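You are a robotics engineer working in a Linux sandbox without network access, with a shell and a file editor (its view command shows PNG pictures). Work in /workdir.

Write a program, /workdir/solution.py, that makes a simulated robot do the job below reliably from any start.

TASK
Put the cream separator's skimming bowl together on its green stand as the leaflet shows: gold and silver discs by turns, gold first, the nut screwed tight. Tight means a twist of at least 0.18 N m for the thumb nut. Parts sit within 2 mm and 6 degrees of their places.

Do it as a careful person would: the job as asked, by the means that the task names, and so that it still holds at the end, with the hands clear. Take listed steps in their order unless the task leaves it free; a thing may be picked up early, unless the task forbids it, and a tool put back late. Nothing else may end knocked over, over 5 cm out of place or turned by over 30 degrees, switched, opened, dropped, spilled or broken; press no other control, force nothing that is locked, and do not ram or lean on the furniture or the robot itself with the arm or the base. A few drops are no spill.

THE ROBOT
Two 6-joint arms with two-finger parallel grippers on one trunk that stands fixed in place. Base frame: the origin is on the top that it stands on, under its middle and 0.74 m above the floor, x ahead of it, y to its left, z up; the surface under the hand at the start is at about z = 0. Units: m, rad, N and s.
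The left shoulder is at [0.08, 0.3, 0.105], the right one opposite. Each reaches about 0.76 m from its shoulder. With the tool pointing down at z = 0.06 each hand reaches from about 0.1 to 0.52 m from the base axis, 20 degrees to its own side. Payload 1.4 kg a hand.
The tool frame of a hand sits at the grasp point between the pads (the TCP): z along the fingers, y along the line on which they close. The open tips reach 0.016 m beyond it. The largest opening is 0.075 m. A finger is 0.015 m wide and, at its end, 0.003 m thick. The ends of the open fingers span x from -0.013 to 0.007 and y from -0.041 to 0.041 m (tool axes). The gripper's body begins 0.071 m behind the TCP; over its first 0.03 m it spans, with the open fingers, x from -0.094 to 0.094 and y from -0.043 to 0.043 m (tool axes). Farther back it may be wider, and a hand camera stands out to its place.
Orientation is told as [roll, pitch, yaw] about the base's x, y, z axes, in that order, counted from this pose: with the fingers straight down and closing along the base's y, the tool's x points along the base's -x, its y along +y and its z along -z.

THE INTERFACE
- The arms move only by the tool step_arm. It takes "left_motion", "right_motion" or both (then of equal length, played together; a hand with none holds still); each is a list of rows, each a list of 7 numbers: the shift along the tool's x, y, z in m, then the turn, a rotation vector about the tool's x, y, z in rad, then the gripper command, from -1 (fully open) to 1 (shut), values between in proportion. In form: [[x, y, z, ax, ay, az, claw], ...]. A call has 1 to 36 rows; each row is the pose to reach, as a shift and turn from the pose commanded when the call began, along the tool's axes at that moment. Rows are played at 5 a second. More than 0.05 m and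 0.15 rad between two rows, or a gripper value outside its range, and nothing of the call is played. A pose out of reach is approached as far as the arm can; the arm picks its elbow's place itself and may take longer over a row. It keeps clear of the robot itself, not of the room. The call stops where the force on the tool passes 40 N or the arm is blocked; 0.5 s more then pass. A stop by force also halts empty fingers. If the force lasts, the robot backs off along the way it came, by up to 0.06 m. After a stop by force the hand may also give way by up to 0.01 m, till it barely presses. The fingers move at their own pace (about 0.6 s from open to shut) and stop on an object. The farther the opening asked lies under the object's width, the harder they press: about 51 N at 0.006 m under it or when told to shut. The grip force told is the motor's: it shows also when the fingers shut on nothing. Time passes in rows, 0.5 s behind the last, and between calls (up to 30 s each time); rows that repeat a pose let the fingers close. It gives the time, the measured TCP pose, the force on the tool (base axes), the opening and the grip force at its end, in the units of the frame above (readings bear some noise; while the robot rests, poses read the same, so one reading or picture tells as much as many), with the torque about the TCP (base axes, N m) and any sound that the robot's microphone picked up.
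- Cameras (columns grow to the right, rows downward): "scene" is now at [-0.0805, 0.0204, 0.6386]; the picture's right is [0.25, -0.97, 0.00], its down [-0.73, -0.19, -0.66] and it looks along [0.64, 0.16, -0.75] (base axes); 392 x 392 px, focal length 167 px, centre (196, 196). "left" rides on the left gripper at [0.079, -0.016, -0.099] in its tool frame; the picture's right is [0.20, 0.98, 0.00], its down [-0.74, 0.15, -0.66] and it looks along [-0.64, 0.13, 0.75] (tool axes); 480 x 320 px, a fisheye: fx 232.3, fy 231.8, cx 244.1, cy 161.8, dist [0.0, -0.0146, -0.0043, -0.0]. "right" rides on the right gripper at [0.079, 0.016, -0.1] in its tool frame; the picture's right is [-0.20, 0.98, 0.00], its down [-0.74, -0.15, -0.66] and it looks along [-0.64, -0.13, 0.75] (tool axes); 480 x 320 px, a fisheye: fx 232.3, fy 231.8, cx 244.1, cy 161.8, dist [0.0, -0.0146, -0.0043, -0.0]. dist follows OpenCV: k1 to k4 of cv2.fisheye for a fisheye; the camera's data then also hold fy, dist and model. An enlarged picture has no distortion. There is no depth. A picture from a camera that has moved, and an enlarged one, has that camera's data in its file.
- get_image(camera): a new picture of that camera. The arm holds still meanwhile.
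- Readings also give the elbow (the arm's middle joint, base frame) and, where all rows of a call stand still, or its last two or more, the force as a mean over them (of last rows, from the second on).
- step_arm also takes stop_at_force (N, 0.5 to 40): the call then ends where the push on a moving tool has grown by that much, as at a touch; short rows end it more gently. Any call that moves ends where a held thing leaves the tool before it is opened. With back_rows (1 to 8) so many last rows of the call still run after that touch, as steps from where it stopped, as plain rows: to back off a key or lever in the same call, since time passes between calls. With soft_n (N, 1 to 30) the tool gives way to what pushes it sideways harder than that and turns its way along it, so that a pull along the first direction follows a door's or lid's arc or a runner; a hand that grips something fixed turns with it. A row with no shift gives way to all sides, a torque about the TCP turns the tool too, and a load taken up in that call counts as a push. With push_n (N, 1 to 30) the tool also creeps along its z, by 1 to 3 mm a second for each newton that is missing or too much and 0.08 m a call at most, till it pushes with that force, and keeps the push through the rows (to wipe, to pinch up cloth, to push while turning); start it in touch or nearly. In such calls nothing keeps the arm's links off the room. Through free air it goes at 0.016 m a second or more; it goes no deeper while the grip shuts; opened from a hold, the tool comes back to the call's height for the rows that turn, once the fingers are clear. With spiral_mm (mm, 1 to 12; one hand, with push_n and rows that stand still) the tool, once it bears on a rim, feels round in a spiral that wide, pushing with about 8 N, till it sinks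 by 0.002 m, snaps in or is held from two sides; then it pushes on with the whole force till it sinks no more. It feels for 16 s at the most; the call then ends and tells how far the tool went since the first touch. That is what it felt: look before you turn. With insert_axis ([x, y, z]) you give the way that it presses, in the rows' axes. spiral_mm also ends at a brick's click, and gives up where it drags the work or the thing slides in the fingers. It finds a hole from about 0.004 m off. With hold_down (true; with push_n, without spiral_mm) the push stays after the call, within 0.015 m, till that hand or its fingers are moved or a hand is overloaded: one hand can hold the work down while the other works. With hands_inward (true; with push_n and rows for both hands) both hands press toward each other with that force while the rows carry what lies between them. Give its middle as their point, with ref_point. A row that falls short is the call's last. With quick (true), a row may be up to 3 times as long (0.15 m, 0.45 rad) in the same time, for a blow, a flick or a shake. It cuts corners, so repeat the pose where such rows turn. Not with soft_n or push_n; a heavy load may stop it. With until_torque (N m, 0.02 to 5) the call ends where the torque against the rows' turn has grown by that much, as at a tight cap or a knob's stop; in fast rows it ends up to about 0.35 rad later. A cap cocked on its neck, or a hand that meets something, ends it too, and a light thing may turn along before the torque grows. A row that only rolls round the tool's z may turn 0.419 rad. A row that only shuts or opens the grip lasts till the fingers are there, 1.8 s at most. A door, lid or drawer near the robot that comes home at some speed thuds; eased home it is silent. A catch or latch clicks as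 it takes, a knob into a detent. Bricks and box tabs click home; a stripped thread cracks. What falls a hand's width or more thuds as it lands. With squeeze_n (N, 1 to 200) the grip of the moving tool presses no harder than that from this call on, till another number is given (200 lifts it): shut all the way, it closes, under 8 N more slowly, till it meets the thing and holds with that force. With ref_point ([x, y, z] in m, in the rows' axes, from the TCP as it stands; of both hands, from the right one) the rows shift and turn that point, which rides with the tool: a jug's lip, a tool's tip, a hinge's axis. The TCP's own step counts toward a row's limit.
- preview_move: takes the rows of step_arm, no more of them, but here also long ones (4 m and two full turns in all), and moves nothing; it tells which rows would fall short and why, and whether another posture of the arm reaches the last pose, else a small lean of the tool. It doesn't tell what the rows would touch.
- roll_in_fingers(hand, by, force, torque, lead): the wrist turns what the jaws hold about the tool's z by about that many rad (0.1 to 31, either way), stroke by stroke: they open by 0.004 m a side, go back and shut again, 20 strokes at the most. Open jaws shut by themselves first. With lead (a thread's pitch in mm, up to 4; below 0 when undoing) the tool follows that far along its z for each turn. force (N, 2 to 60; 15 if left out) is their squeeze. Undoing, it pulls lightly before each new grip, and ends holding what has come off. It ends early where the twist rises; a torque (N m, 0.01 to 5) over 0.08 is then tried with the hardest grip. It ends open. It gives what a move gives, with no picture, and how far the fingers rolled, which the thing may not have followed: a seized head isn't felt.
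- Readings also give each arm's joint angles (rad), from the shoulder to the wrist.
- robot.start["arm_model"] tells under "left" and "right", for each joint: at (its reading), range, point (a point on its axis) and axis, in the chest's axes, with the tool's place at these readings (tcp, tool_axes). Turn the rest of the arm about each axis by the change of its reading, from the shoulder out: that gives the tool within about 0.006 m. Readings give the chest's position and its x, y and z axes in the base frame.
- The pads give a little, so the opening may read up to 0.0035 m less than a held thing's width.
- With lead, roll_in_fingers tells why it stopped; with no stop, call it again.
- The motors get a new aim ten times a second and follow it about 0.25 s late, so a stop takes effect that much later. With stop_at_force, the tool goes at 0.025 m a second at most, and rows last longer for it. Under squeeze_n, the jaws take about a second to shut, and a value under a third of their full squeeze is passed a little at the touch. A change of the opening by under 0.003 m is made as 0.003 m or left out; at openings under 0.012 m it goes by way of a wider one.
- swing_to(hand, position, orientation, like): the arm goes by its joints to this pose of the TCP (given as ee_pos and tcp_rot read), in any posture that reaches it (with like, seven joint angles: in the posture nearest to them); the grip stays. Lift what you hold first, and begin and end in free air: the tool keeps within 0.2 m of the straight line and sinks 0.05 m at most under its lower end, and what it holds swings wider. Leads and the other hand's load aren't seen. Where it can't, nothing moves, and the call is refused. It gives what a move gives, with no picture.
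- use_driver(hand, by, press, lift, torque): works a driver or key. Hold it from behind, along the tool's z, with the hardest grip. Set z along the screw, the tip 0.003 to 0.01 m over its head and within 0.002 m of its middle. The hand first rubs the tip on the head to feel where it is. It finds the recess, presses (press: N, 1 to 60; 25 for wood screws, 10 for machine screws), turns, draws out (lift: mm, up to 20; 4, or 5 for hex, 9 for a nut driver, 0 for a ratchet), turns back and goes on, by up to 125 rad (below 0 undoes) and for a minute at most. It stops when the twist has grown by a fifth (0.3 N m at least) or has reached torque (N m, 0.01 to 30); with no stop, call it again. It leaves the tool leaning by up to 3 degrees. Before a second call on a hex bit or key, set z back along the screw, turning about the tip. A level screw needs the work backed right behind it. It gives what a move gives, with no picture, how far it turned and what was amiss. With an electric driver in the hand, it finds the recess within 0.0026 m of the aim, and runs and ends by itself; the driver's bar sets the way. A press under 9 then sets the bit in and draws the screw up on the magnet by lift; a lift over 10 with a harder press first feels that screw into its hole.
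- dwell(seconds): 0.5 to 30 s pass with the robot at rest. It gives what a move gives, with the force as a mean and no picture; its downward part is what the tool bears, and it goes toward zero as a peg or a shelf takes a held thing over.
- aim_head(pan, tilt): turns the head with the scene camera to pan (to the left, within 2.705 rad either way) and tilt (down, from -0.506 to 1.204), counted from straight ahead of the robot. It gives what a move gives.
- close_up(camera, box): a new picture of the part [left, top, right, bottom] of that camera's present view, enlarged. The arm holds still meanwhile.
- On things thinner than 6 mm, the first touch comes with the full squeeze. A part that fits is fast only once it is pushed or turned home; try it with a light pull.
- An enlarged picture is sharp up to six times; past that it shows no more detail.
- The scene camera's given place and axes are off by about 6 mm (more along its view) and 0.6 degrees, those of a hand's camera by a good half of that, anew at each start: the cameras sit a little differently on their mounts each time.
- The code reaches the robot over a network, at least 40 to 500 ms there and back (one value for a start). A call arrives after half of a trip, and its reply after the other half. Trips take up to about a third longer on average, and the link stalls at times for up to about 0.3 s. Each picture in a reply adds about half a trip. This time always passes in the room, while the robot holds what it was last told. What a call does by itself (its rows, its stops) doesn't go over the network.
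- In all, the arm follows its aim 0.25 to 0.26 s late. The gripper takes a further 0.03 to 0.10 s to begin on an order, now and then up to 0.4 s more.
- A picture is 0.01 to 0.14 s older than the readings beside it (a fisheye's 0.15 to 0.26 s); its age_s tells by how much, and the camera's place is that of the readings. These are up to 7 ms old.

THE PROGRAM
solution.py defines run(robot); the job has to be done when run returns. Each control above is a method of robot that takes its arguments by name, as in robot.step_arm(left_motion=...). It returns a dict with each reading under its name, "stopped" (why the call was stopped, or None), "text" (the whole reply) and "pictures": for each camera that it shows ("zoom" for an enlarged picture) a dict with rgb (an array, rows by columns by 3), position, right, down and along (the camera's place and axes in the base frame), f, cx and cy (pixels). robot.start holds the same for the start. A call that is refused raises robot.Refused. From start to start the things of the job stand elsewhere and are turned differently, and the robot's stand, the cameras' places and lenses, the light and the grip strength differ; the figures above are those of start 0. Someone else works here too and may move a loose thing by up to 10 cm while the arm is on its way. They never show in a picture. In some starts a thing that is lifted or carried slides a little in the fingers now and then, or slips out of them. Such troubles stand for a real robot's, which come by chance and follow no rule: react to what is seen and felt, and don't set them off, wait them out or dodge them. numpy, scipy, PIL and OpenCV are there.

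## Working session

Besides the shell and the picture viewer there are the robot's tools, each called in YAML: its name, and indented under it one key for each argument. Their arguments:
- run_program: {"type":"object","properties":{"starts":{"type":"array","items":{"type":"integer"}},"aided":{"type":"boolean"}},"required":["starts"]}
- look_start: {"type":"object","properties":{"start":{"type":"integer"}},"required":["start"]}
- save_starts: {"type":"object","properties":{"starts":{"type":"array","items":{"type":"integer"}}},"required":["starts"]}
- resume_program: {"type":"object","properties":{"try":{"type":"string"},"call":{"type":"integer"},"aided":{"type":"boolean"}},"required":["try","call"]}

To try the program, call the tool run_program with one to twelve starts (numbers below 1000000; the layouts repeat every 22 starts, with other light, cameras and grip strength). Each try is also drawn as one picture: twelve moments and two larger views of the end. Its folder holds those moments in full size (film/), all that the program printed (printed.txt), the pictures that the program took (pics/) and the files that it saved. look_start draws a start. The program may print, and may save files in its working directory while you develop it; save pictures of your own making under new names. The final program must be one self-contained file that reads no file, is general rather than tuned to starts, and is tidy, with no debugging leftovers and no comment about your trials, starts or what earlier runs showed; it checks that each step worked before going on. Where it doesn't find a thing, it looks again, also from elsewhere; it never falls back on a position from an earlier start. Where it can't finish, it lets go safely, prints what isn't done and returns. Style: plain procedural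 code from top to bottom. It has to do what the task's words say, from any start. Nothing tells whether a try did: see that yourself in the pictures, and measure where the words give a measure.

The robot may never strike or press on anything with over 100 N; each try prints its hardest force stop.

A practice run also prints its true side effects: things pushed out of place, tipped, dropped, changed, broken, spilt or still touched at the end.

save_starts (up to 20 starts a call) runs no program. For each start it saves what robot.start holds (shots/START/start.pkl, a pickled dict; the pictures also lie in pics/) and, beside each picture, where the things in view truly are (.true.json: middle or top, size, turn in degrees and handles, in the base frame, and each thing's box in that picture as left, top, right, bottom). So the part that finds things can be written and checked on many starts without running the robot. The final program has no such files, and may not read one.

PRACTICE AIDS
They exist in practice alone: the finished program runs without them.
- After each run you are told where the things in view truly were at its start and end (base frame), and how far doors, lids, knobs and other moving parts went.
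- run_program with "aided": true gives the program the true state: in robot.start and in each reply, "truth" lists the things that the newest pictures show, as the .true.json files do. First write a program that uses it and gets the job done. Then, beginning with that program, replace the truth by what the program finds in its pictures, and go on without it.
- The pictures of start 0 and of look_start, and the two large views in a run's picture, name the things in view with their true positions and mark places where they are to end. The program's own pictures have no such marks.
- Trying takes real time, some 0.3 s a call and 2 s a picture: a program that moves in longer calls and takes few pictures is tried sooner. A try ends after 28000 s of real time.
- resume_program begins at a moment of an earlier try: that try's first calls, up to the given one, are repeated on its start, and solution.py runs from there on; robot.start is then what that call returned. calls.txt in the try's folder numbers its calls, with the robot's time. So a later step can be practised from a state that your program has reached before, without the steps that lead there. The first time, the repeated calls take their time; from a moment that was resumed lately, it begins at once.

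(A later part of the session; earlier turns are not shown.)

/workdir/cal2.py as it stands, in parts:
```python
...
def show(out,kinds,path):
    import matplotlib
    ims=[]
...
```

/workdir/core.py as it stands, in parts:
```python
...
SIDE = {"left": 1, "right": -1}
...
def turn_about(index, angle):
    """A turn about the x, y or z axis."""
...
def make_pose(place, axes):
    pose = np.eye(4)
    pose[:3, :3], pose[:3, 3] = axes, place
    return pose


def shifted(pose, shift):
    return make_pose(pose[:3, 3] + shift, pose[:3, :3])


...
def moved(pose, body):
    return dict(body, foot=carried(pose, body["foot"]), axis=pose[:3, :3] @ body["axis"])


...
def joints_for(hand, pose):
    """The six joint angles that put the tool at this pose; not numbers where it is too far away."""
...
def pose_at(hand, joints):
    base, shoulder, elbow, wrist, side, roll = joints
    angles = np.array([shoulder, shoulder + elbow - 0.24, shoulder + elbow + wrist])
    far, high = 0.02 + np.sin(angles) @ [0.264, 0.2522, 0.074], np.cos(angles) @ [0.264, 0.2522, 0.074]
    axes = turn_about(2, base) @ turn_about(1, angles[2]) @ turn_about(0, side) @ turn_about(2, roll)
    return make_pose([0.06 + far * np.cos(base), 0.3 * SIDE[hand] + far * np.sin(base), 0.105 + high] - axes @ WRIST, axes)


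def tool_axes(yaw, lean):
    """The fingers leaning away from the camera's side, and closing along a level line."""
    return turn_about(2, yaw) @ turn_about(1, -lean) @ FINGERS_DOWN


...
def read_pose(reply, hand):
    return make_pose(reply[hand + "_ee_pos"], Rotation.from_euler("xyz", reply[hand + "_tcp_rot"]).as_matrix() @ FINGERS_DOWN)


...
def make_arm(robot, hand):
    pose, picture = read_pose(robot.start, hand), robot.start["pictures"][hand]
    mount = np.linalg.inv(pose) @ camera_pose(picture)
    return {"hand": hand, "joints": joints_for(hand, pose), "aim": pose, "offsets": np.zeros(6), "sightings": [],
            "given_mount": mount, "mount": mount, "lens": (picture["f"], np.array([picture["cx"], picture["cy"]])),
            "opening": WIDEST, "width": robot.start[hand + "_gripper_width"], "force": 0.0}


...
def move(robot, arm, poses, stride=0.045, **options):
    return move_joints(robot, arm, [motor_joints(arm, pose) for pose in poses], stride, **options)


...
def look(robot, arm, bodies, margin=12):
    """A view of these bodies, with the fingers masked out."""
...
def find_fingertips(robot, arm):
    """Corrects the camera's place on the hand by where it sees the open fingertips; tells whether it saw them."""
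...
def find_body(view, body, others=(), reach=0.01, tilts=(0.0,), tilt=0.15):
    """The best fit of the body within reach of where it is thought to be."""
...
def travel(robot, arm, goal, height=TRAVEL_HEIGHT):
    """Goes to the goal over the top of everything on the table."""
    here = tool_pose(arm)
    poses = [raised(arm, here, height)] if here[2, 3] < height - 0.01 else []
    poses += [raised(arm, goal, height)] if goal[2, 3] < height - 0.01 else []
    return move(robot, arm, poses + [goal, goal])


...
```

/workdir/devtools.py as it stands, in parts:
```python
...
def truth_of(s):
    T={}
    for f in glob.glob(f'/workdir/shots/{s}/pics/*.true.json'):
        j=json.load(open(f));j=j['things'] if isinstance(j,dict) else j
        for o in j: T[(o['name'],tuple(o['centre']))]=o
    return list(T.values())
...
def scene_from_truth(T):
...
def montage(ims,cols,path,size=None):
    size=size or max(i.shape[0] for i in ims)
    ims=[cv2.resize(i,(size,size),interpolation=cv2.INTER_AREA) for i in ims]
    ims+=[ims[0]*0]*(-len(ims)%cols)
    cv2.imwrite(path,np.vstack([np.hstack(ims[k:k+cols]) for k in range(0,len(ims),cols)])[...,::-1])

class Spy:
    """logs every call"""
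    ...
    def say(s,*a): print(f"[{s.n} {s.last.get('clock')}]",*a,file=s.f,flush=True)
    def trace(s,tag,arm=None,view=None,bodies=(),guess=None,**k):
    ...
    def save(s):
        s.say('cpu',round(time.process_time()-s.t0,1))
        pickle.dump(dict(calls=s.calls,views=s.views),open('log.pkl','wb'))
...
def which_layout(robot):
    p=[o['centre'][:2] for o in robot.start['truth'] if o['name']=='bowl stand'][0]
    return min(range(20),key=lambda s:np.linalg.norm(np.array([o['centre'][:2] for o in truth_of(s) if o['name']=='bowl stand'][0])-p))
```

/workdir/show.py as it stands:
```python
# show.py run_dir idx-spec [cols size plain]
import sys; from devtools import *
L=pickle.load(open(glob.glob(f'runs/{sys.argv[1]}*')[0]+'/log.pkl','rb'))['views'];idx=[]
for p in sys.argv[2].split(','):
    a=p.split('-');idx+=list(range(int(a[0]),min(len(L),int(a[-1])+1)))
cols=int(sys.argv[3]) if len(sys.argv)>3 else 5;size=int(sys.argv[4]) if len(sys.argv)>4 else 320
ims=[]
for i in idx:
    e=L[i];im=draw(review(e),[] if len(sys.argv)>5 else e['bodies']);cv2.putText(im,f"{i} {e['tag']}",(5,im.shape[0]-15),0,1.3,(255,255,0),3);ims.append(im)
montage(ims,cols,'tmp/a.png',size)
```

View /workdir/tmp/a.png

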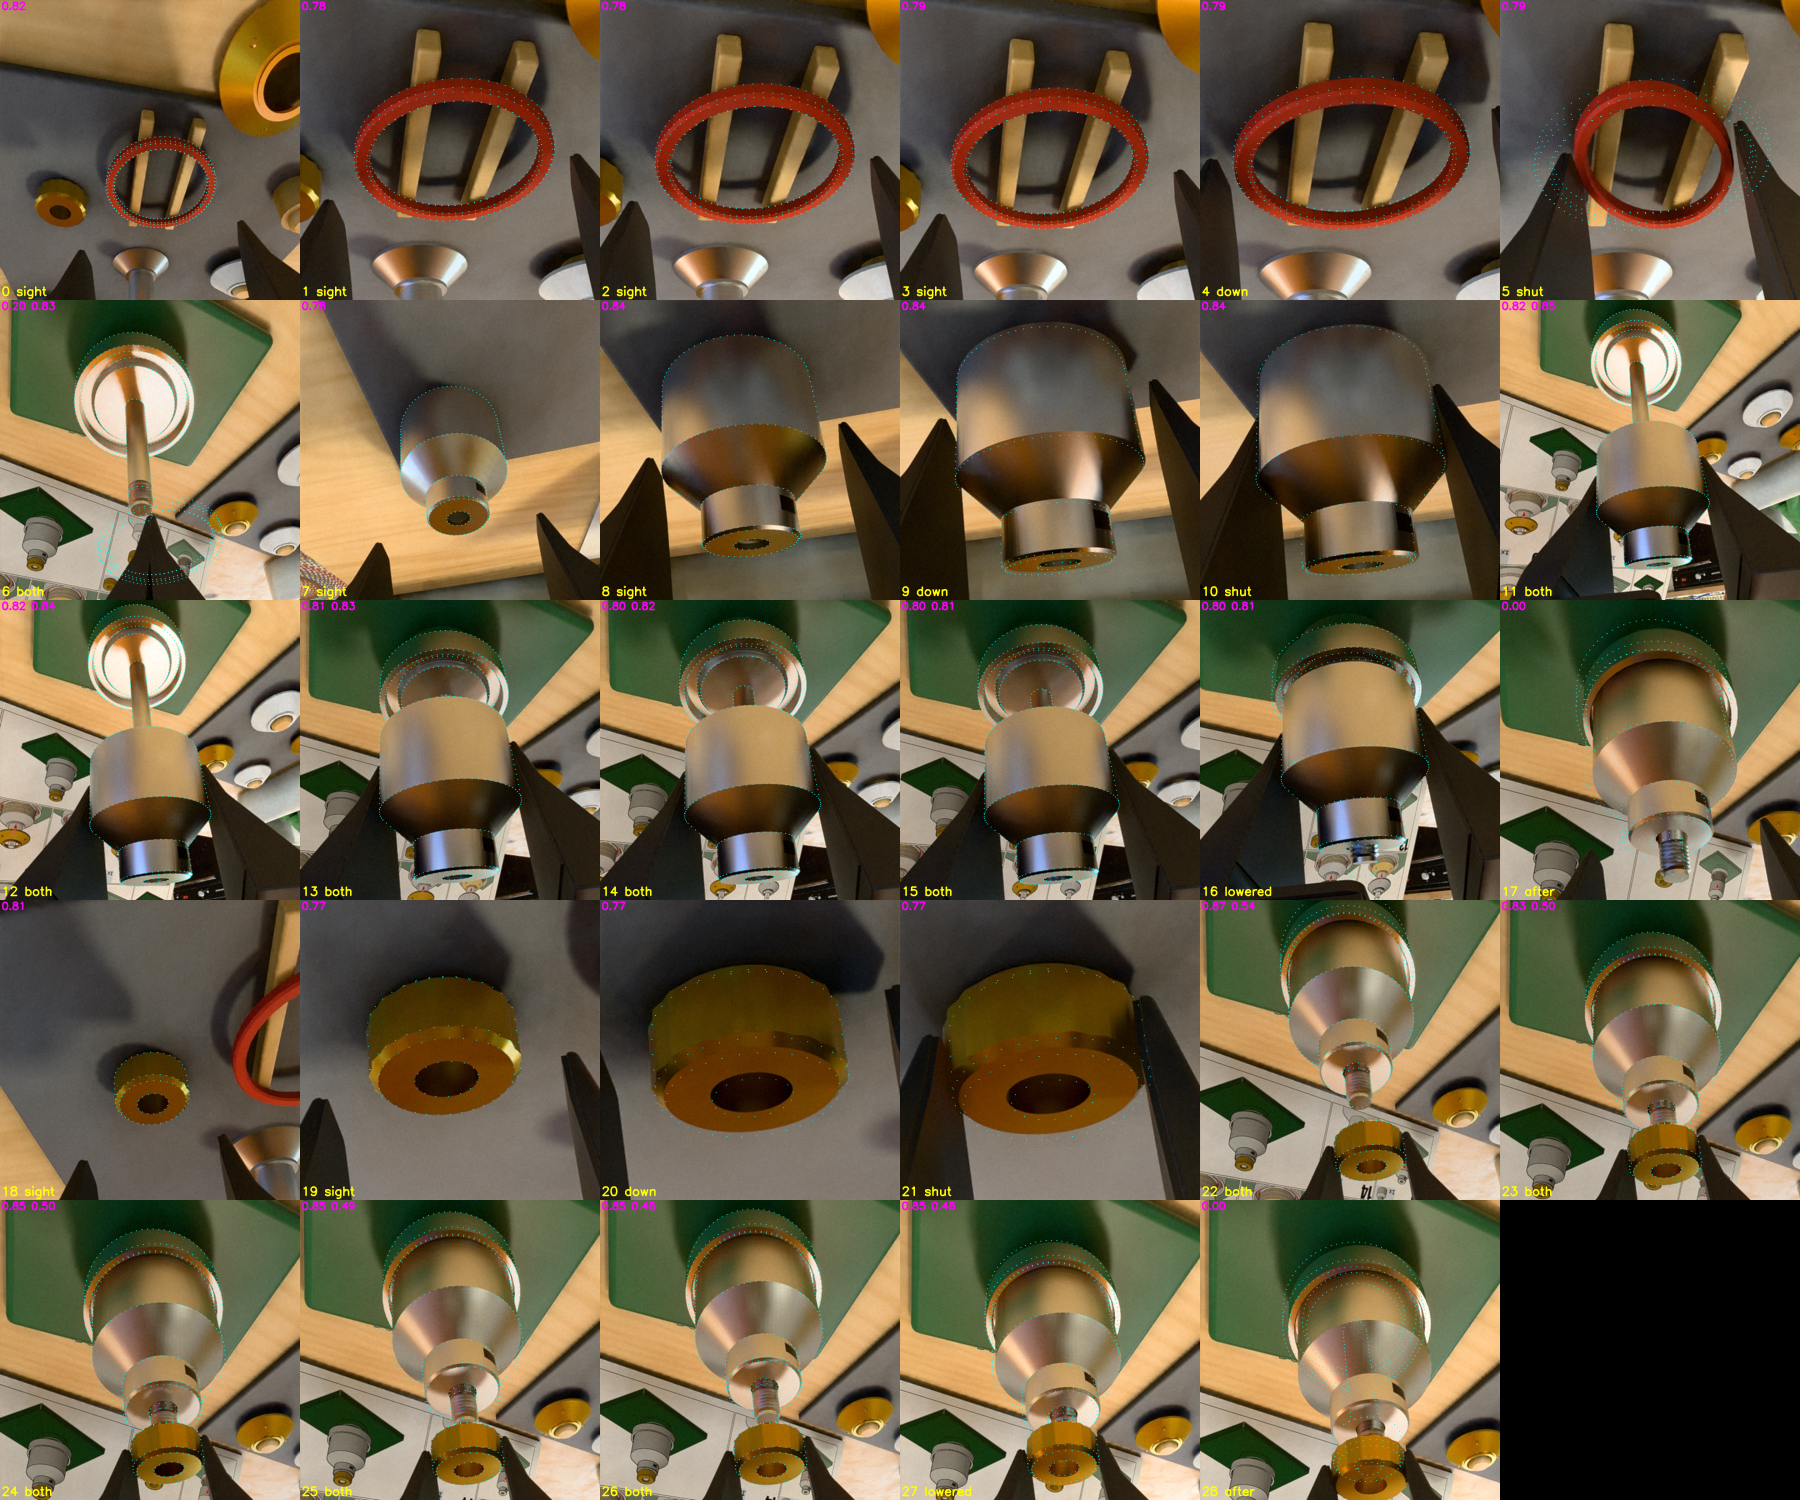

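```bash
cd /workdir && grep -v STATE runs/008_start0/log.txt | cut -c1-330 | sed 's/ F \[[^]]*\]//'; python show.py 008_start0 0-80 8 240
```

```text
[2 1.6] left True [-2.9 -0.5 -3.8]
[5 5.7] right True [-0.8 -5.2  2.1]
[6 8.0] PART distributor None [ 0.39  -0.106  0.008] 0 left [-51.  25.] 0.018 1.56
[8 13.8] v0 sight L distributor 0.74 d [-1.7 -9.9  7.6] ax [0.8 3.8]
[10 15.9] v1 sight L distributor 0.70 d [-0.9  1.1 -0.1] ax [0.9 2.5]
[10 15.9] miss L w42.2 g0 lag [ 1.8 -2.4  4.3] miss [ 1.  -1.1]
[11 17.5] down L w42.2 g0 lag [ 1.7 -3.   4.9] err [ 0.5  0.4  0.3  0.2 -0.7 10. ]
[12 17.5] v2 down L distributor 0.70
[13 19.6] shut L w19.7 g25 lag [0.2 0.5 1.1]
[14 19.6] v3 shut L distributor 0.70
[17 24.3] v4 both L distributor 0.67 stand 0.73 d [-4.8  5.8  0.7] ax [ 0.4 -0.2]
[17 24.3] line up L w19.7 g25 lag [ 3.  -1.5  3.9] miss [ 0.  -3.6] z 129.2 tilt [ 1.2 -0.1] foot [13.9  0.1 34.3]
[19 25.8] v5 both L distributor 0.69 stand 0.74 d [0.8 1.8 0. ] ax [ 0.1 -0.2]
[19 25.8] line up L w19.7 g25 lag [ 3.1 -0.6  3.8] miss [-0.5 -2.5] z 127.1 tilt [-0.1  0.2] foot [13.9  0.1 34.4]
[21 27.1] v6 both L distributor 0.68 stand 0.72 d [-1.2  0.5  0. ] ax [ 0.5 -0.3]
[21 27.1] line up L w19.7 g25 lag [3.  0.2 3.5] miss [ 0.5 -1.2] z 127.3 tilt [-0.3  0.3] foot [13.9  0.1 34.3]
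[23 28.5] v7 both L distributor 0.70 stand 0.72 d [ 0.   0.3 -1.1] ax [ 0.2 -0.2]
[23 28.5] line up L w19.7 g25 lag [1.2 0.5 2. ] miss [ 2.7 -0.8] z 129.6 tilt [-0.6  0.4] foot [13.9  0.1 34.3]
[25 29.9] v8 both L distributor 0.69 stand 0.74 d [-0.5 -0.7  0.9] ax [ 0.4 -0.3]
[25 29.9] line up L w19.7 g25 lag [0.7 1.  1.5] miss [0.5 0.3] z 126.5 tilt [-0.2  0.2] foot [13.9  0.1 34.2]
[27 31.7] v9 both L distributor 0.70 stand 0.71 d [-0.3 -0.1 -1.7] ax [ 0.3 -0.2]
[27 31.7] line up L w19.7 g24 lag [ 1.6  0.4 -0.9] miss [ 0.5 -0. ] z 101.0 tilt [-2.7  1.3] foot [12.5 -0.  32.9]
[29 33.1] v10 both L distributor 0.68 stand 0.76 d [ 0.1 -0.6  0.6] ax [ 0.3 -0. ]
[29 33.1] line up L w19.7 g25 lag [0.4 1.  0. ] miss [ 1.1 -0.3] z 93.3 tilt [0.1 0.1] foot [12.6 -0.  33. ]
[31 34.5] v11 both L distributor 0.69 stand 0.75 d [-0.3 -0.2  0.3] ax [ 0.3 -0.1]
[31 34.5] line up L w19.7 g25 lag [-0.2  1.3  0.5] miss [1. 0.] z 94.2 tilt [0.  0.1] foot [12.6 -0.  33. ]
[32 36.7] lowered L w19.7 g24 lag [ 0.9  1.4 -2.4] err [-0.4 -0.5 -3.  -0.7 -1.1 -2.4]
[33 36.7] v12 lowered L distributor 0.69 stand 0.75
[36 39.3] v13 after L stand 0.00
[36 39.3] truth [('bowl stand', [0.441, 0.136, 0.061], 0, [0.0, 0.121]), ('distributor', [0.44, 0.136, 0.07], 0, [0.041, 0.099])] [-0.5  0.5  0.3  0.9 -2.7  0.4]
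[36 39.3] PART disc gold [ 0.223 -0.036  0.005] 10 left [-4. 10.] -0.003 1.47
[38 43.0] v14 sight L disc 0.63 d [-1.3 -3.1 -1.1] ax [-10.2   1.4]
[40 44.9] v15 sight L disc 0.64 d [-3.5  3.6  0.4] ax [-10.2   0.7]
[40 44.9] miss L w64.6 g0 lag [ 2.9 -1.1 -0.3] miss [-0.8  2.4]
[42 46.2] v16 sight L disc 0.65 d [-0.7  1.3 -0. ] ax [-9.5  0.5]
[42 46.2] miss L w64.6 g0 lag [1.9 0.6 0.6] miss [-1.6  2.9]
[44 47.6] v17 sight L disc 0.65 d [-0.3 -0.7  0.8] ax [-9.4  0.6]
[44 47.6] miss L w64.6 g0 lag [1.1 1.6 1.6] miss [-1.1  0.3]
[45 49.2] down L w64.6 g0 lag [ 1.2 -0.2 -1.1] err [ -0.8   1.8  -2.7 -11.8   5.5   0.5]
[46 49.2] v18 down L disc 0.65
[47 50.9] shut L w51.3 g19 lag [ 1.7 -0.9  1.1]
[48 50.9] v19 shut L disc 0.65
[51 55.9] v20 both L disc 0.66 stand 0.71 d [-2.6 -0.9 -0.3] ax [0.5 0.4]
[51 55.9] line up L w51.3 g19 lag [ 0.  -1.5  0.7] miss [3.7 4.3] z 131.5 tilt [-0.7 -1.1] foot [-0.5  0.1 15.8]
[53 57.4] v21 both L disc 0.67 stand 0.70 d [ 0.8 -0.6  0.6] ax [-0.1 -0.2]
[53 57.4] line up L w51.3 g19 lag [ 2.3 -1.7  2.8] miss [-2.8  1. ] z 125.6 tilt [ 0.9 -0.8] foot [-0.3  0.1 15.5]
[55 59.2] v22 both L disc 0.66 stand 0.64 d [ 2.8 -0.2  0.3] ax [-0.7  0. ]
[55 59.2] line up L w51.3 g19 lag [ 1.7 -1.5  2.6] miss [-0.5 -0.9] z 90.1 tilt [-0.2 -0.3] foot [-0.5  0.2 15.6]
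[56 61.6] lowered L w51.3 g19 lag [ 2.9 -1.9  1.3] err [ 0.8 -0.  -1.5  2.4  1.9  0.3]
[57 61.6] v23 lowered L disc 0.66 stand 0.64
[60 64.2] v24 after L stand 0.00
[60 64.2] truth [('bowl stand', [0.441, 0.136, 0.061], 0, [0.0, 0.121]), ('distributor', [0.441, 0.136, 0.07], 0, [0.041, 0.099]), ('studded disc', [0.442, 0.137, 0.052], 0, [0.044, 0.06])] [-0.5  0.6  0.3  1.  -3.4 -1.3]
[60 64.2] PART disc silver [0.247 0.264 0.007] 15 left [-71.  15.] -0.003 1.32
[62 68.0] v25 sight L disc 0.26 d [  7.4 -23.7  14.9] ax [ -8.5 -16.2]
[62 68.0] FAILED
[63 69.5] PART disc gold [0.231 0.397 0.008] 0 left [30. 10.] 0.0 1.1
[65 74.3] v26 sight L disc 0.65 d [-5.4  8.1 -2.1] ax [ 0.7 -0.6]
[67 76.2] v27 sight L disc 0.76 d [-2.7  0.  -0.2] ax [ 1.1 -0.8]
[67 76.2] miss L w63.9 g0 lag [ 2.1  2.1 -1. ] miss [-0.5  2. ]
[69 77.6] v28 sight L disc 0.78 d [-0.7 -0.5  0.1] ax [ 1.2 -0.8]
[69 77.6] miss L w63.9 g0 lag [ 1.3  2.2 -0.2] miss [-1.4 -0.4]
[70 79.2] down L w63.9 g0 lag [ 2.3  3.2 -1.5] err [ 1.1 -0.3 -1.6  3.5  6.   0.1]
[71 79.2] v29 down L disc 0.78
[72 80.9] shut L w52.0 g16 lag [ 0.9  5.5 -1.4]
[73 80.9] v30 shut L disc 0.78
[74 83.8] STOPPED stopped in row 4 (left hand): the held thing left the tool; the commanded pose is now the measured one
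[74 83.8] TEXT stopped in row 4 (left hand): the held thing left the tool; the commanded pose is now the measured one
[76 87.3] v31 both L disc 0.22 stand 0.59 d [-1.3  1.3 -1.1] ax [ 0.8 -0.6]
[76 87.3] FAILED
[77 89.3] PART disc silver [0.346 0.261 0.008] 0 left [-48.  10.] 0.0 0.99
[79 92.2] v32 sight L disc 0.74 d [-0.9  3.7 -2.4] ax [ 0.5 -0.5]
[81 94.1] v33 sight L disc 0.74 d [-1.5  0.9 -0.7] ax [ 0.8 -0.5]
[81 94.1] miss L w64.3 g0 lag [ 0.2  0.7 -2.4] miss [-1.2  1.5]
[82 96.0] down L w63.9 g0 lag [ 3.6  0.4 -3.4] err [ 2.4 -2.4 -1.5  0.5  4.5 -2.9]
[83 96.0] v34 down L disc 0.74
[84 97.7] shut L w51.3 g17 lag [-0.1 -2.5 -3.2]
[85 97.7] v35 shut L disc 0.74
[88 102.1] v36 both L disc 0.58 stand 0.61 d [-2.4  1.1 -0.6] ax [ 1.  -0.5]
[88 102.1] line up L w51.3 g17 lag [-0.8 -0.7 -1.8] miss [1.4 3.8] z 134.8 tilt [-0.  0.] foot [ 0.5  0.1 17.3]
[90 103.5] v37 both L disc 0.58 stand 0.58 d [ 2.  -3.   0.1] ax [ 0.4 -0.2]
[90 103.5] line up L w51.3 g16 lag [ 0.6 -1.2 -0.5] miss [-2.6  2.9] z 126.6 tilt [ 1.1 -0. ] foot [ 0.5  0.  17.3]
[92 105.0] v38 both L disc 0.58 stand 0.57 d [-0.2  0.1  0.8] ax [ 0.3 -0.3]
[92 105.0] line up L w51.3 g17 lag [ 1.  -0.5  1.9] miss [-0.2 -0.4] z 124.8 tilt [ 0.2 -0. ] foot [ 0.5  0.  17.3]
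[94 106.8] v39 both L disc 0.62 stand 0.54 d [ 3.  -1.8 -0.2] ax [-0.6  0.2]
[94 106.8] line up L w51.3 g17 lag [ 2.4 -0.3  3.1] miss [-2.5  0.6] z 89.1 tilt [-0.1 -0.1] foot [ 0.5  0.  17.2]
[96 108.4] v40 both L disc 0.62 stand 0.52 d [-2.8  2.2 -1.2] ax [0.1 0.2]
[96 108.4] line up L w51.3 g17 lag [-0.3  0.2  0.5] miss [ 4.6 -2.8] z 93.6 tilt [-0.8  0.2] foot [ 0.5  0.  17.4]
[98 109.8] v41 both L disc 0.62 stand 0.55 d [0.3 0.3 1.5] ax [ 0.2 -0.1]
[98 109.8] line up L w51.3 g17 lag [ 2.  -0.1  2.7] miss [-2.9  0.6] z 86.6 tilt [ 0.2 -0.2] foot [ 0.5  0.  17.2]
[100 111.3] v42 both L disc 0.61 stand 0.52 d [-0.2  0.7 -1.4] ax [0.1 0.1]
[100 111.3] line up L w51.3 g17 lag [-0.5  0.8 -0.4] miss [ 3.1 -2. ] z 94.2 tilt [-0.5  0.1] foot [ 0.5  0.  17.4]
[102 112.8] v43 both L disc 0.60 stand 0.53 d [ 0.5 -0.2  0.2] ax [-0.1  0.2]
[102 112.8] line up L w51.3 g16 lag [-1.   0.  -0.8] miss [0.3 0.9] z 90.5 tilt [ 0.1 -0.1] foot [ 0.6 -0.  17.2]
[103 114.6] lowered L w51.7 g19 lag [-2.1  2.1 -2.2] err [ -1.9  -1.4  -1.    1.5 -15.9   1.8]
[104 114.6] v44 lowered L disc 0.60 stand 0.53
[107 117.4] v45 after L stand 0.00
[107 117.4] truth [('bowl stand', [0.441, 0.136, 0.061], 0, [0.0, 0.121]), ('distributor', [0.44, 0.136, 0.07], 0, [0.041, 0.099]), ('plain disc', [0.441, 0.137, 0.055], 0, [0.048, 0.063]), ('studded disc', [0.441, 0.137, 0.052], 0, [0.044, 0.06])] [-0.5  1.1 -0.5  1.2 -2.8 -0.6]
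[107 117.4] PART disc gold [0.446 0.295 0.018] 0 left [-1. 10.] -0.005 1.83
[109 120.4] v46 sight L disc 0.71 d [ 0.7  3.9 -4.1] ax [-0.5 -0.2]
[111 122.3] v47 sight L disc 0.74 d [-2.5  1.6 -1.3] ax [ 0.2 -0.4]
[111 122.3] miss L w63.6 g0 lag [ 0.4  0.1 -1.1] miss [-2.1  1.6]
[113 123.7] v48 sight L disc 0.74 d [-0.9  0.3  0.5] ax [ 0.3 -0.4]
[113 123.7] miss L w63.6 g0 lag [-0.4  1.  -0.9] miss [-1.6  1.2]
[114 125.3] down L w63.6 g0 lag [ 1.5  0.8 -1.6] err [ 1.7  0.2 -1.1 -0.9  6.6 -1.3]
[115 125.3] v49 down L disc 0.74
[116 127.0] shut L w51.7 g18 lag [-0.3  0.9 -0.5]
[117 127.0] v50 shut L disc 0.74
[120 131.1] v51 both L disc 0.65 stand 0.60 d [-1.  -2.3 -0.2] ax [0.1 0.3]
[120 131.1] line up L w51.7 g18 lag [-2.9  1.4 -0.1] miss [ 4.5 -0.1] z 133.0 tilt [-0.1 -0.2] foot [-0.3  0.1 11.8]
[122 132.6] v52 both L disc 0.69 stand 0.57 d [ 0.7 -2.   1.3] ax [-0.   0.5]
[122 132.6] line up L w51.7 g18 lag [0.  0.1 3. ] miss [-3.8  3.2] z 123.7 tilt [ 1.  -0.6] foot [-0.2  0.  11.7]
[124 134.0] v53 both L disc 0.66 stand 0.59 d [-0.7 -0.2 -0. ] ax [-0.1  0.5]
[124 134.0] line up L w51.7 g18 lag [-0.4 -0.9  2.6] miss [1.3 1.1] z 128.4 tilt [0.  0.3] foot [-0.2 -0.  11.9]
[126 135.9] v54 both L disc 0.65 stand 0.56 d [ 3.1 -1.3  0.2] ax [-0.7  0.5]
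[126 135.9] line up L w51.7 g18 lag [ 1.2 -0.9  2.1] miss [-3.3  1.5] z 90.2 tilt [-0.4 -0.3] foot [-0.4  0.2 11.9]
[128 137.3] v55 both L disc 0.63 stand 0.55 d [-3.4  2.4 -0.9] ax [0.1 0.4]
[128 137.3] line up L w51.7 g18 lag [-1.8  0.5 -0.9] miss [ 5. -4.] z 94.0 tilt [-0.3  0.6] foot [-0.2 -0.1 11.9]
[130 138.7] v56 both L disc 0.66 stand 0.57 d [1.  0.8 1.3] ax [0.1 0.5]
[130 138.7] line up L w51.7 g18 lag [0.4 0.3 1.6] miss [-3.  -0.4] z 86.4 tilt [ 0.1 -0.6] foot [-0.3  0.1 11.8]
[132 140.2] v57 both L disc 0.65 stand 0.55 d [ 0.2  0.1 -0.6] ax [0.  0.4]
[132 140.2] line up L w51.7 g18 lag [-0.7 -0.3  1.9] miss [1.  0.7] z 90.2 tilt [-0.3 -0.1] foot [-0.4  0.1 11.9]
[133 142.0] lowered L w51.7 g17 lag [ 1.1 -0.3 -1.7] err [ 0.7 -0.7 -3.9  0.6  3.9 -9.2]
[134 142.0] v58 lowered L disc 0.65 stand 0.55
[137 144.7] v59 after L stand 0.00
[137 144.7] truth [('bowl stand', [0.441, 0.136, 0.061], 0, [0.0, 0.121]), ('distributor', [0.44, 0.136, 0.07], 0, [0.041, 0.099]), ('plain disc', [0.441, 0.137, 0.055], 0, [0.048, 0.063]), ('studded disc', [0.44, 0.136, 0.059], 0, [0.051, 0.067]), ('studded disc', [0.441, 0.137, 0.052], 0, [0.044, 0.06])] [-0.7  1.2 -0.8  1.2 -
[137 144.7] cpu 9.1
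```

View /workdir/tmp/a.png

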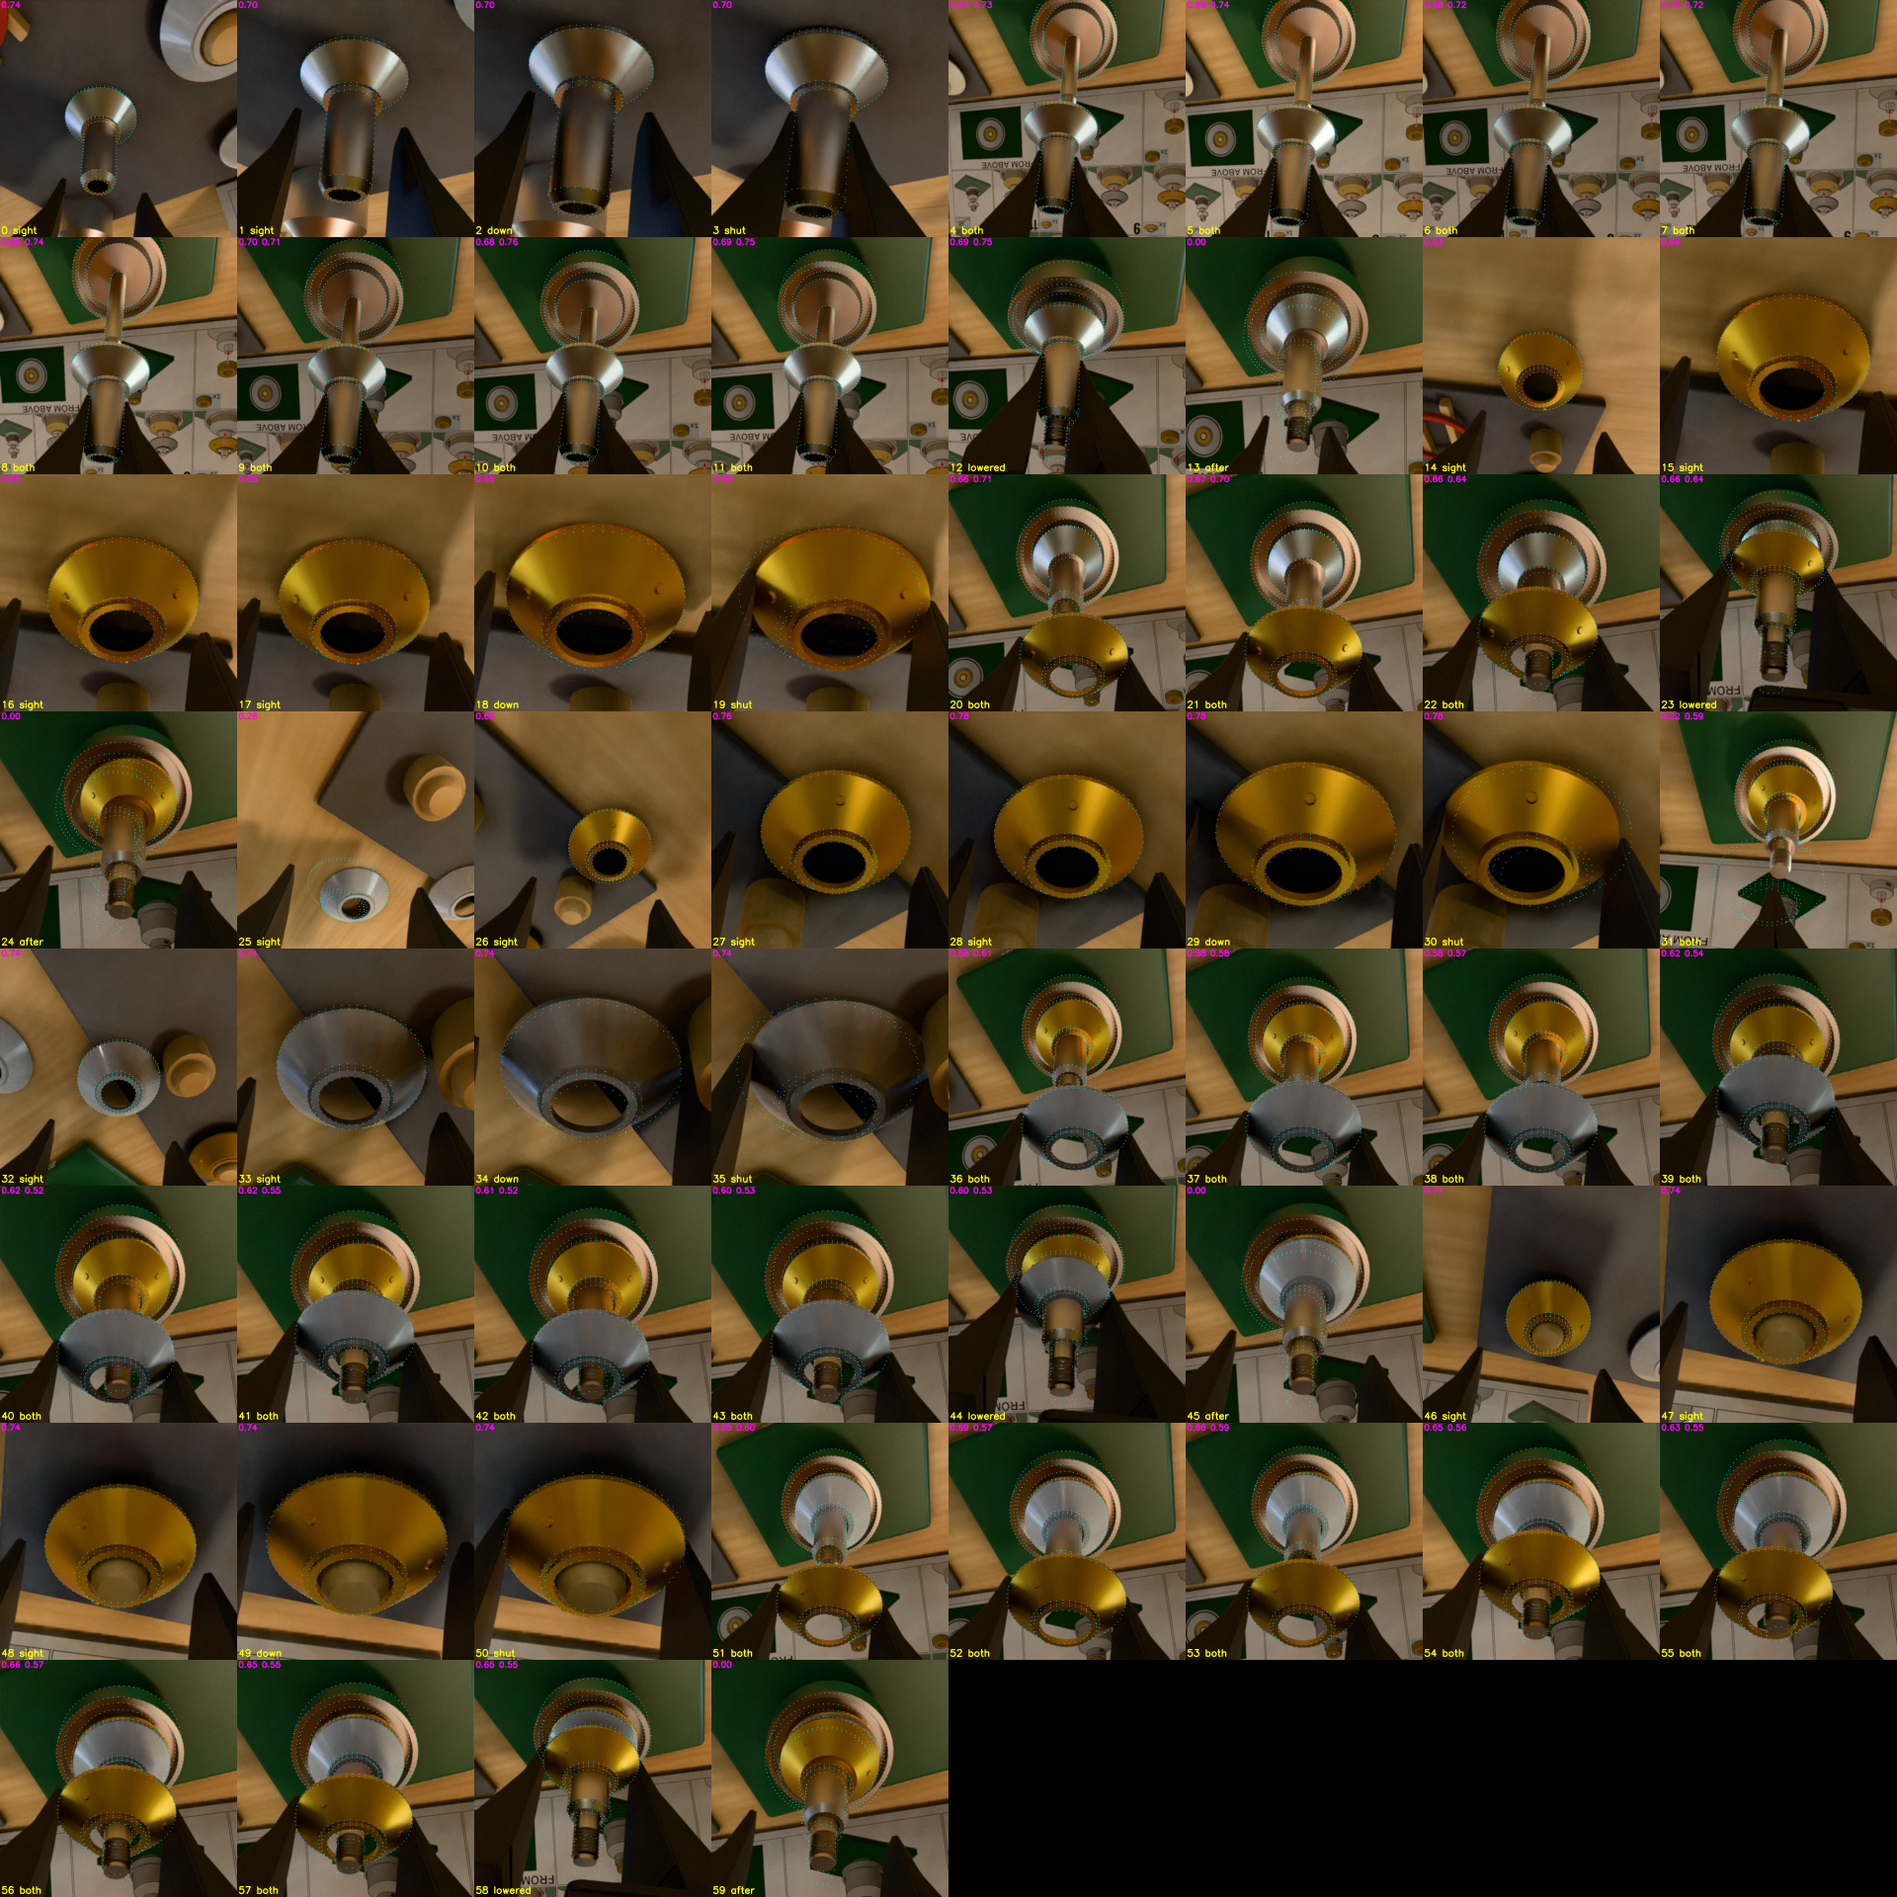

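```bash
cd /workdir
cat > tmp/x.py <<'E'
import sys; sys.path.insert(0,'.')
from devtools import *
np.set_printoptions(suppress=True,linewidth=200)
L=pickle.load(open('runs/008_start0/log.pkl','rb'));h='left'
prev=None
for i,e in enumerate(L['views']):
    if i<36 or i>57: continue
    a=e['arm'];qa=joints_for(h,a['aim']);call=L['calls'][e['n']-2][2];qr=joints_for(h,read_pose(call,h))
    s=f"{i} {e['tag'][:5]:5s}"
    if prev is not None: s+=' daim '+str(np.round((qa-prev)*1e3).astype(int))
    s+=' lag '+str(np.round((qa-qr)*1e3).astype(int))+' pic-read '+str(np.round((a['joints']-qr)*1e3).astype(int))
    prev=qa
    if e['tag']=='both':
        st=e['bodies'][1];v=e['view'];cam=make_pose(v['eye'],v['axes'])
        b=moved(pose_at(h,a['joints']+np.radians([-.5,1,-.5,1.2,-2.8,-.6]))@a['mount']@np.linalg.inv(cam),st)
        s+=' top '+str(np.round((b['foot']+b['axis']*.09-[.441,.136,.09])*1e3,1))+' ax '+str(np.round(b['axis'][:2]*1e3))
    print(s)
E
python tmp/x.py
```

```text
36 both  lag [ -3   6  -1   5  -7 -19] pic-read [ 0  2 -2  3 -1 -4] top [-2.9  4.2  0.1] ax [15. -7.]
37 both  daim [ -9  -8  41 -32  -4 -24] lag [ -4  -7  15 -18  -8 -12] pic-read [ 1  0  0 -2  1  0] top [-1.8  1.7  0.2] ax [ 6. -3.]
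38 both  daim [ -7  -3   0 -14  -7   0] lag [ -4  -7   4 -10 -11 -10] pic-read [-1  1 -1  0 -2  1] top [-2.1  1.5  1. ] ax [ 6. -5.]
39 both  daim [   1  -35  196 -164    0    2] lag [  1  -9   3 -18  -6  -7] pic-read [ 1 -2  3 -9  1  1] top [-0.6  0.5  0.8] ax [-11.   4.]
40 both  daim [  2  14 -26  13   4   5] lag [ 1  3 -5  6 -2 -2] pic-read [2 1 0 0 2 1] top [-2.2  2.7 -0.4] ax [2. 3.]
41 both  daim [ 3 -9 29 -6  4  7] lag [  3  -1 -11   1   3   4] pic-read [ 1 -1  1 -1  1  1] top [-1.8  2.6  1.1] ax [ 4. -1.]
42 both  daim [  2   9 -28  14   3   6] lag [ 2  4 -4  6  3  8] pic-read [ 0 -1  2 -2  0  1] top [-2.1  3.6 -0.2] ax [3. 2.]
43 both  daim [  2  -8  29 -12   3   5] lag [ 1 -3  9 -5  5  9] pic-read [ 0  0  0 -1  0  1] top [-2.1  3.6 -0.1] ax [-2.  4.]
44 lower daim [  -2   -4  162 -160    2    1] lag [ 3  6 -1 12  4  9] pic-read [ 2  0  1 -2  1  1]
45 after daim [  -2    0 -162  157   -3   -8] lag [  2   5 -10  23   1   1] pic-read [ 0 -1  0  8  0  0]
46 sight daim [ 398 -101  285 -180   16   -1] lag [  2 -12  12 -16   6  -4] pic-read [ 1  2 -2 -3  1  1]
47 sight daim [   8   19  122 -148   -2    6] lag [ 2  1  4 -9  3  1] pic-read [ 0  1 -1 -1  0  0]
48 sight daim [ 4  2  7 -1  1  6] lag [4 3 0 0 5 7] pic-read [ 0  2 -2  1  0  0]
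49 down  daim [  2  12  29 -33   0   5] lag [  4   3   2 -10   6   7] pic-read [ 1  0  0 -2  1  0]
50 shut  daim [0 0 0 0 0 0] lag [ 4 -3  6 -6  6  8] pic-read [ 0  0  1 -1  1  1]
51 both  daim [-398  117 -661  541    2   -8] lag [ 1 -7 12  2  0  4] pic-read [ 1  1 -2  1  0  1] top [-2.2  3.6 -0.7] ax [3. 5.]
52 both  daim [ -3 -30  69 -39   3  -2] lag [  3 -14  10 -11   5   2] pic-read [ 1  0  1 -1  2  1] top [-1.7  1.8  0.6] ax [0. 7.]
53 both  daim [ -2   2 -21  -2   1  -6] lag [  0 -10   7  -7   4  -2] pic-read [ 1 -2  3 -3  0  1] top [-2.5  1.6  0.5] ax [-0.  7.]
54 both  daim [  -6  -30  202 -169   -7   -8] lag [ -1  -8   4 -17  -4 -11] pic-read [ 0 -1  1 -8  0 -1] top [-0.4  0.3  0.6] ax [-11.   7.]
55 both  daim [  3  22 -34  16   8  -3] lag [ 3  3 -2  9  5 -9] pic-read [ 1  1 -1  1  0  0] top [-2.5  2.7 -0.3] ax [3. 6.]
56 both  daim [  1 -19  44 -16  -7   1] lag [ 2 -8  6 -7 -1 -8] pic-read [ 1  0  1 -2  2  0] top [-1.7  3.5  1. ] ax [2. 7.]
57 both  daim [  7   6 -24  12  12  14] lag [ 2 -1 -6  5  7  4] pic-read [ 1  2 -4  1  0  1] top [-1.5  3.5  0.4] ax [1. 5.]
```

```bash
cd /workdir && cat > solution.py <<'E'
import sys; sys.path.insert(0,'/workdir')
from devtools import *
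import traceback
def body(robot):
    s=which_layout(robot);S=scene_from_truth(truth_of(s));S['placed']=[]
    h='left' if s==2 else 'right';a=make_arm(robot,h)
    move(robot,a,[make_pose([.25,.25*SIDE[h],.17],tool_axes(0,.1))]*2)
    robot.say(h,find_fingertips(robot,a))
    st=S['stand'];yaw=np.arctan2(st['foot'][1]-.3*SIDE[h],st['foot'][0]-.06)
    F=turn_about(2,yaw);T=make_pose(st['foot']+F@[-.035,0,.115],tool_axes(yaw,.4))
    travel(robot,a,T)
    try: r=robot.preview_move(**{h+'_motion':[[0,0,0,0,0,0,-1]]});robot.say(list(r.keys()),r['text'][:300]);has=h+'_ee_pos' in r
    except Exception as e: robot.say(e);has=False
    steps=[(0,0,0),(0,6,0),(0,2,0),(0,-2,0),(0,-2,0),(0,-8,0),(0,3,0),(6,0,0),(-2,0,0),(-2,0,0),(-6,0,0),(3,0,0),(0,0,-30),(0,0,3),(0,0,-3),(0,0,30),(0,0,-3),(0,30,0),(0,-30,0)]
    for i,d in enumerate(steps):
        T=shifted(T,F@np.array(d)*1e-3);move(robot,a,[T]);robot.say('STEP',i,d)
        for k in range(5 if has else 2):
            if has: r=robot.preview_move(**{h+'_motion':[[0,0,0,0,0,0,-1]]})
            else: r=robot.dwell(seconds=.5)
        v=look(robot,a,[st],30);st2=find_body(v,st,(),.02);robot.trace('st',a,v,[st2],guess=st)
def run(robot):
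    spy=Spy(robot)
    try: body(spy)
    except Exception: spy.say(traceback.format_exc())
    spy.save()
E
```

```text
(no output)
```

run_program:
  starts: [2,4]
  aided: true

```text
start 2: the program ran to its end; ended at 69 s after 80 calls; force stops 0; side effects: none; picture: runs/009_start2/film.png
truly, at the start (base frame, m): bowl stand middle [0.403, 0.051, 0.061], turned 101.0 degrees; rubber ring middle [0.287, -0.214, 0.02], turned -90.0 degrees; distributor middle [0.382, -0.214, 0.037], turned -90.0 degrees; studded disc middle [0.249, 0.324, 0.016], turned 110.0 degrees; plain disc middle [0.376, 0.217, 0.026], turned -50.0 degrees; studded disc middle [0.466, 0.217, 0.026], turned -10.0 degrees; plain disc middle [0.286, 0.216, 0.026], turned 30.0 degrees; studded disc middle [0.224, -0.17, 0.013], turned -117.0 degrees; plain disc middle [0.465, 0.307, 0.026], turned 110.0 degrees; studded disc middle [0.375, 0.307, 0.026], turned 150.0 degrees; plain disc middle [0.377, -0.124, 0.026], turned -170.0 degrees; dividing disc middle [0.474, -0.077, 0.022], turned -159.0 degrees; bowl hood middle [0.48, -0.293, 0.042], turned 33.0 degrees; thumb nut middle [0.312, -0.273, 0.015], turned 91.0 degrees; disc board middle [0.375, 0.262, 0.019], turned -90.0 degrees; hood board middle [0.377, -0.21, 0.019], turned -90.0 degrees
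truly, at the end (base frame, m): bowl stand middle [0.403, 0.051, 0.061], turned 101.0 degrees; rubber ring middle [0.287, -0.214, 0.02], turned -90.0 degrees; distributor middle [0.382, -0.214, 0.037], turned -90.0 degrees; studded disc middle [0.249, 0.324, 0.016], turned 110.0 degrees; plain disc middle [0.376, 0.217, 0.026], turned -50.0 degrees; studded disc middle [0.466, 0.217, 0.026], turned -10.0 degrees; plain disc middle [0.286, 0.216, 0.026], turned 30.0 degrees; studded disc middle [0.224, -0.17, 0.013], turned -117.0 degrees; plain disc middle [0.465, 0.307, 0.026], turned 110.0 degrees; studded disc middle [0.375, 0.307, 0.026], turned 150.0 degrees; plain disc middle [0.377, -0.124, 0.026], turned -170.0 degrees; dividing disc middle [0.474, -0.077, 0.022], turned -159.0 degrees; bowl hood middle [0.48, -0.293, 0.042], turned 33.0 degrees; thumb nut middle [0.312, -0.273, 0.015], turned 91.0 degrees; hood board middle [0.377, -0.21, 0.019], turned -90.0 degrees; disc board middle [0.375, 0.262, 0.019], turned -90.0 degrees

start 4: the program ran to its end; ended at 64 s after 80 calls; force stops 0; side effects: none; picture: runs/009_start4/film.png
truly, at the start (base frame, m): bowl stand middle [0.357, 0.035, 0.061], turned -143.0 degrees; rubber ring middle [0.287, -0.214, 0.02], turned -90.0 degrees; distributor middle [0.423, -0.206, 0.037], turned 165.0 degrees; studded disc middle [0.28, 0.306, 0.026], turned -96.0 degrees; plain disc middle [0.36, 0.207, 0.026], turned -56.0 degrees; studded disc middle [0.45, 0.199, 0.026], turned -16.0 degrees; plain disc middle [0.271, 0.216, 0.026], turned 24.0 degrees; studded disc middle [0.22, -0.124, 0.012], turned 138.0 degrees; plain disc middle [0.459, 0.288, 0.026], turned 104.0 degrees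; studded disc middle [0.369, 0.297, 0.026], turned 144.0 degrees; plain disc middle [0.377, -0.124, 0.026], turned -170.0 degrees; dividing disc middle [0.467, -0.124, 0.033], turned -90.0 degrees; bowl hood middle [0.474, -0.321, 0.042], turned 62.0 degrees; thumb nut middle [0.347, -0.295, 0.015], turned -90.0 degrees; disc board middle [0.365, 0.252, 0.019], turned -96.0 degrees; hood board middle [0.377, -0.21, 0.019], turned -90.0 degrees
truly, at the end (base frame, m): bowl stand middle [0.357, 0.035, 0.061], turned -143.0 degrees; rubber ring middle [0.287, -0.214, 0.02], turned -90.0 degrees; distributor middle [0.423, -0.206, 0.037], turned 165.0 degrees; studded disc middle [0.28, 0.306, 0.026], turned -96.0 degrees; plain disc middle [0.36, 0.207, 0.026], turned -56.0 degrees; studded disc middle [0.45, 0.199, 0.026], turned -16.0 degrees; plain disc middle [0.271, 0.216, 0.026], turned 24.0 degrees; studded disc middle [0.22, -0.124, 0.012], turned 138.0 degrees; plain disc middle [0.459, 0.288, 0.026], turned 104.0 degrees; studded disc middle [0.369, 0.297, 0.026], turned 144.0 degrees; plain disc middle [0.377, -0.124, 0.026], turned -170.0 degrees; dividing disc middle [0.467, -0.124, 0.033], turned -90.0 degrees; bowl hood middle [0.474, -0.321, 0.042], turned 62.0 degrees; thumb nut middle [0.347, -0.295, 0.015], turned -90.0 degrees; disc board middle [0.365, 0.252, 0.019], turned -96.0 degrees; hood board middle [0.377, -0.21, 0.019], turned -90.0 degrees
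```

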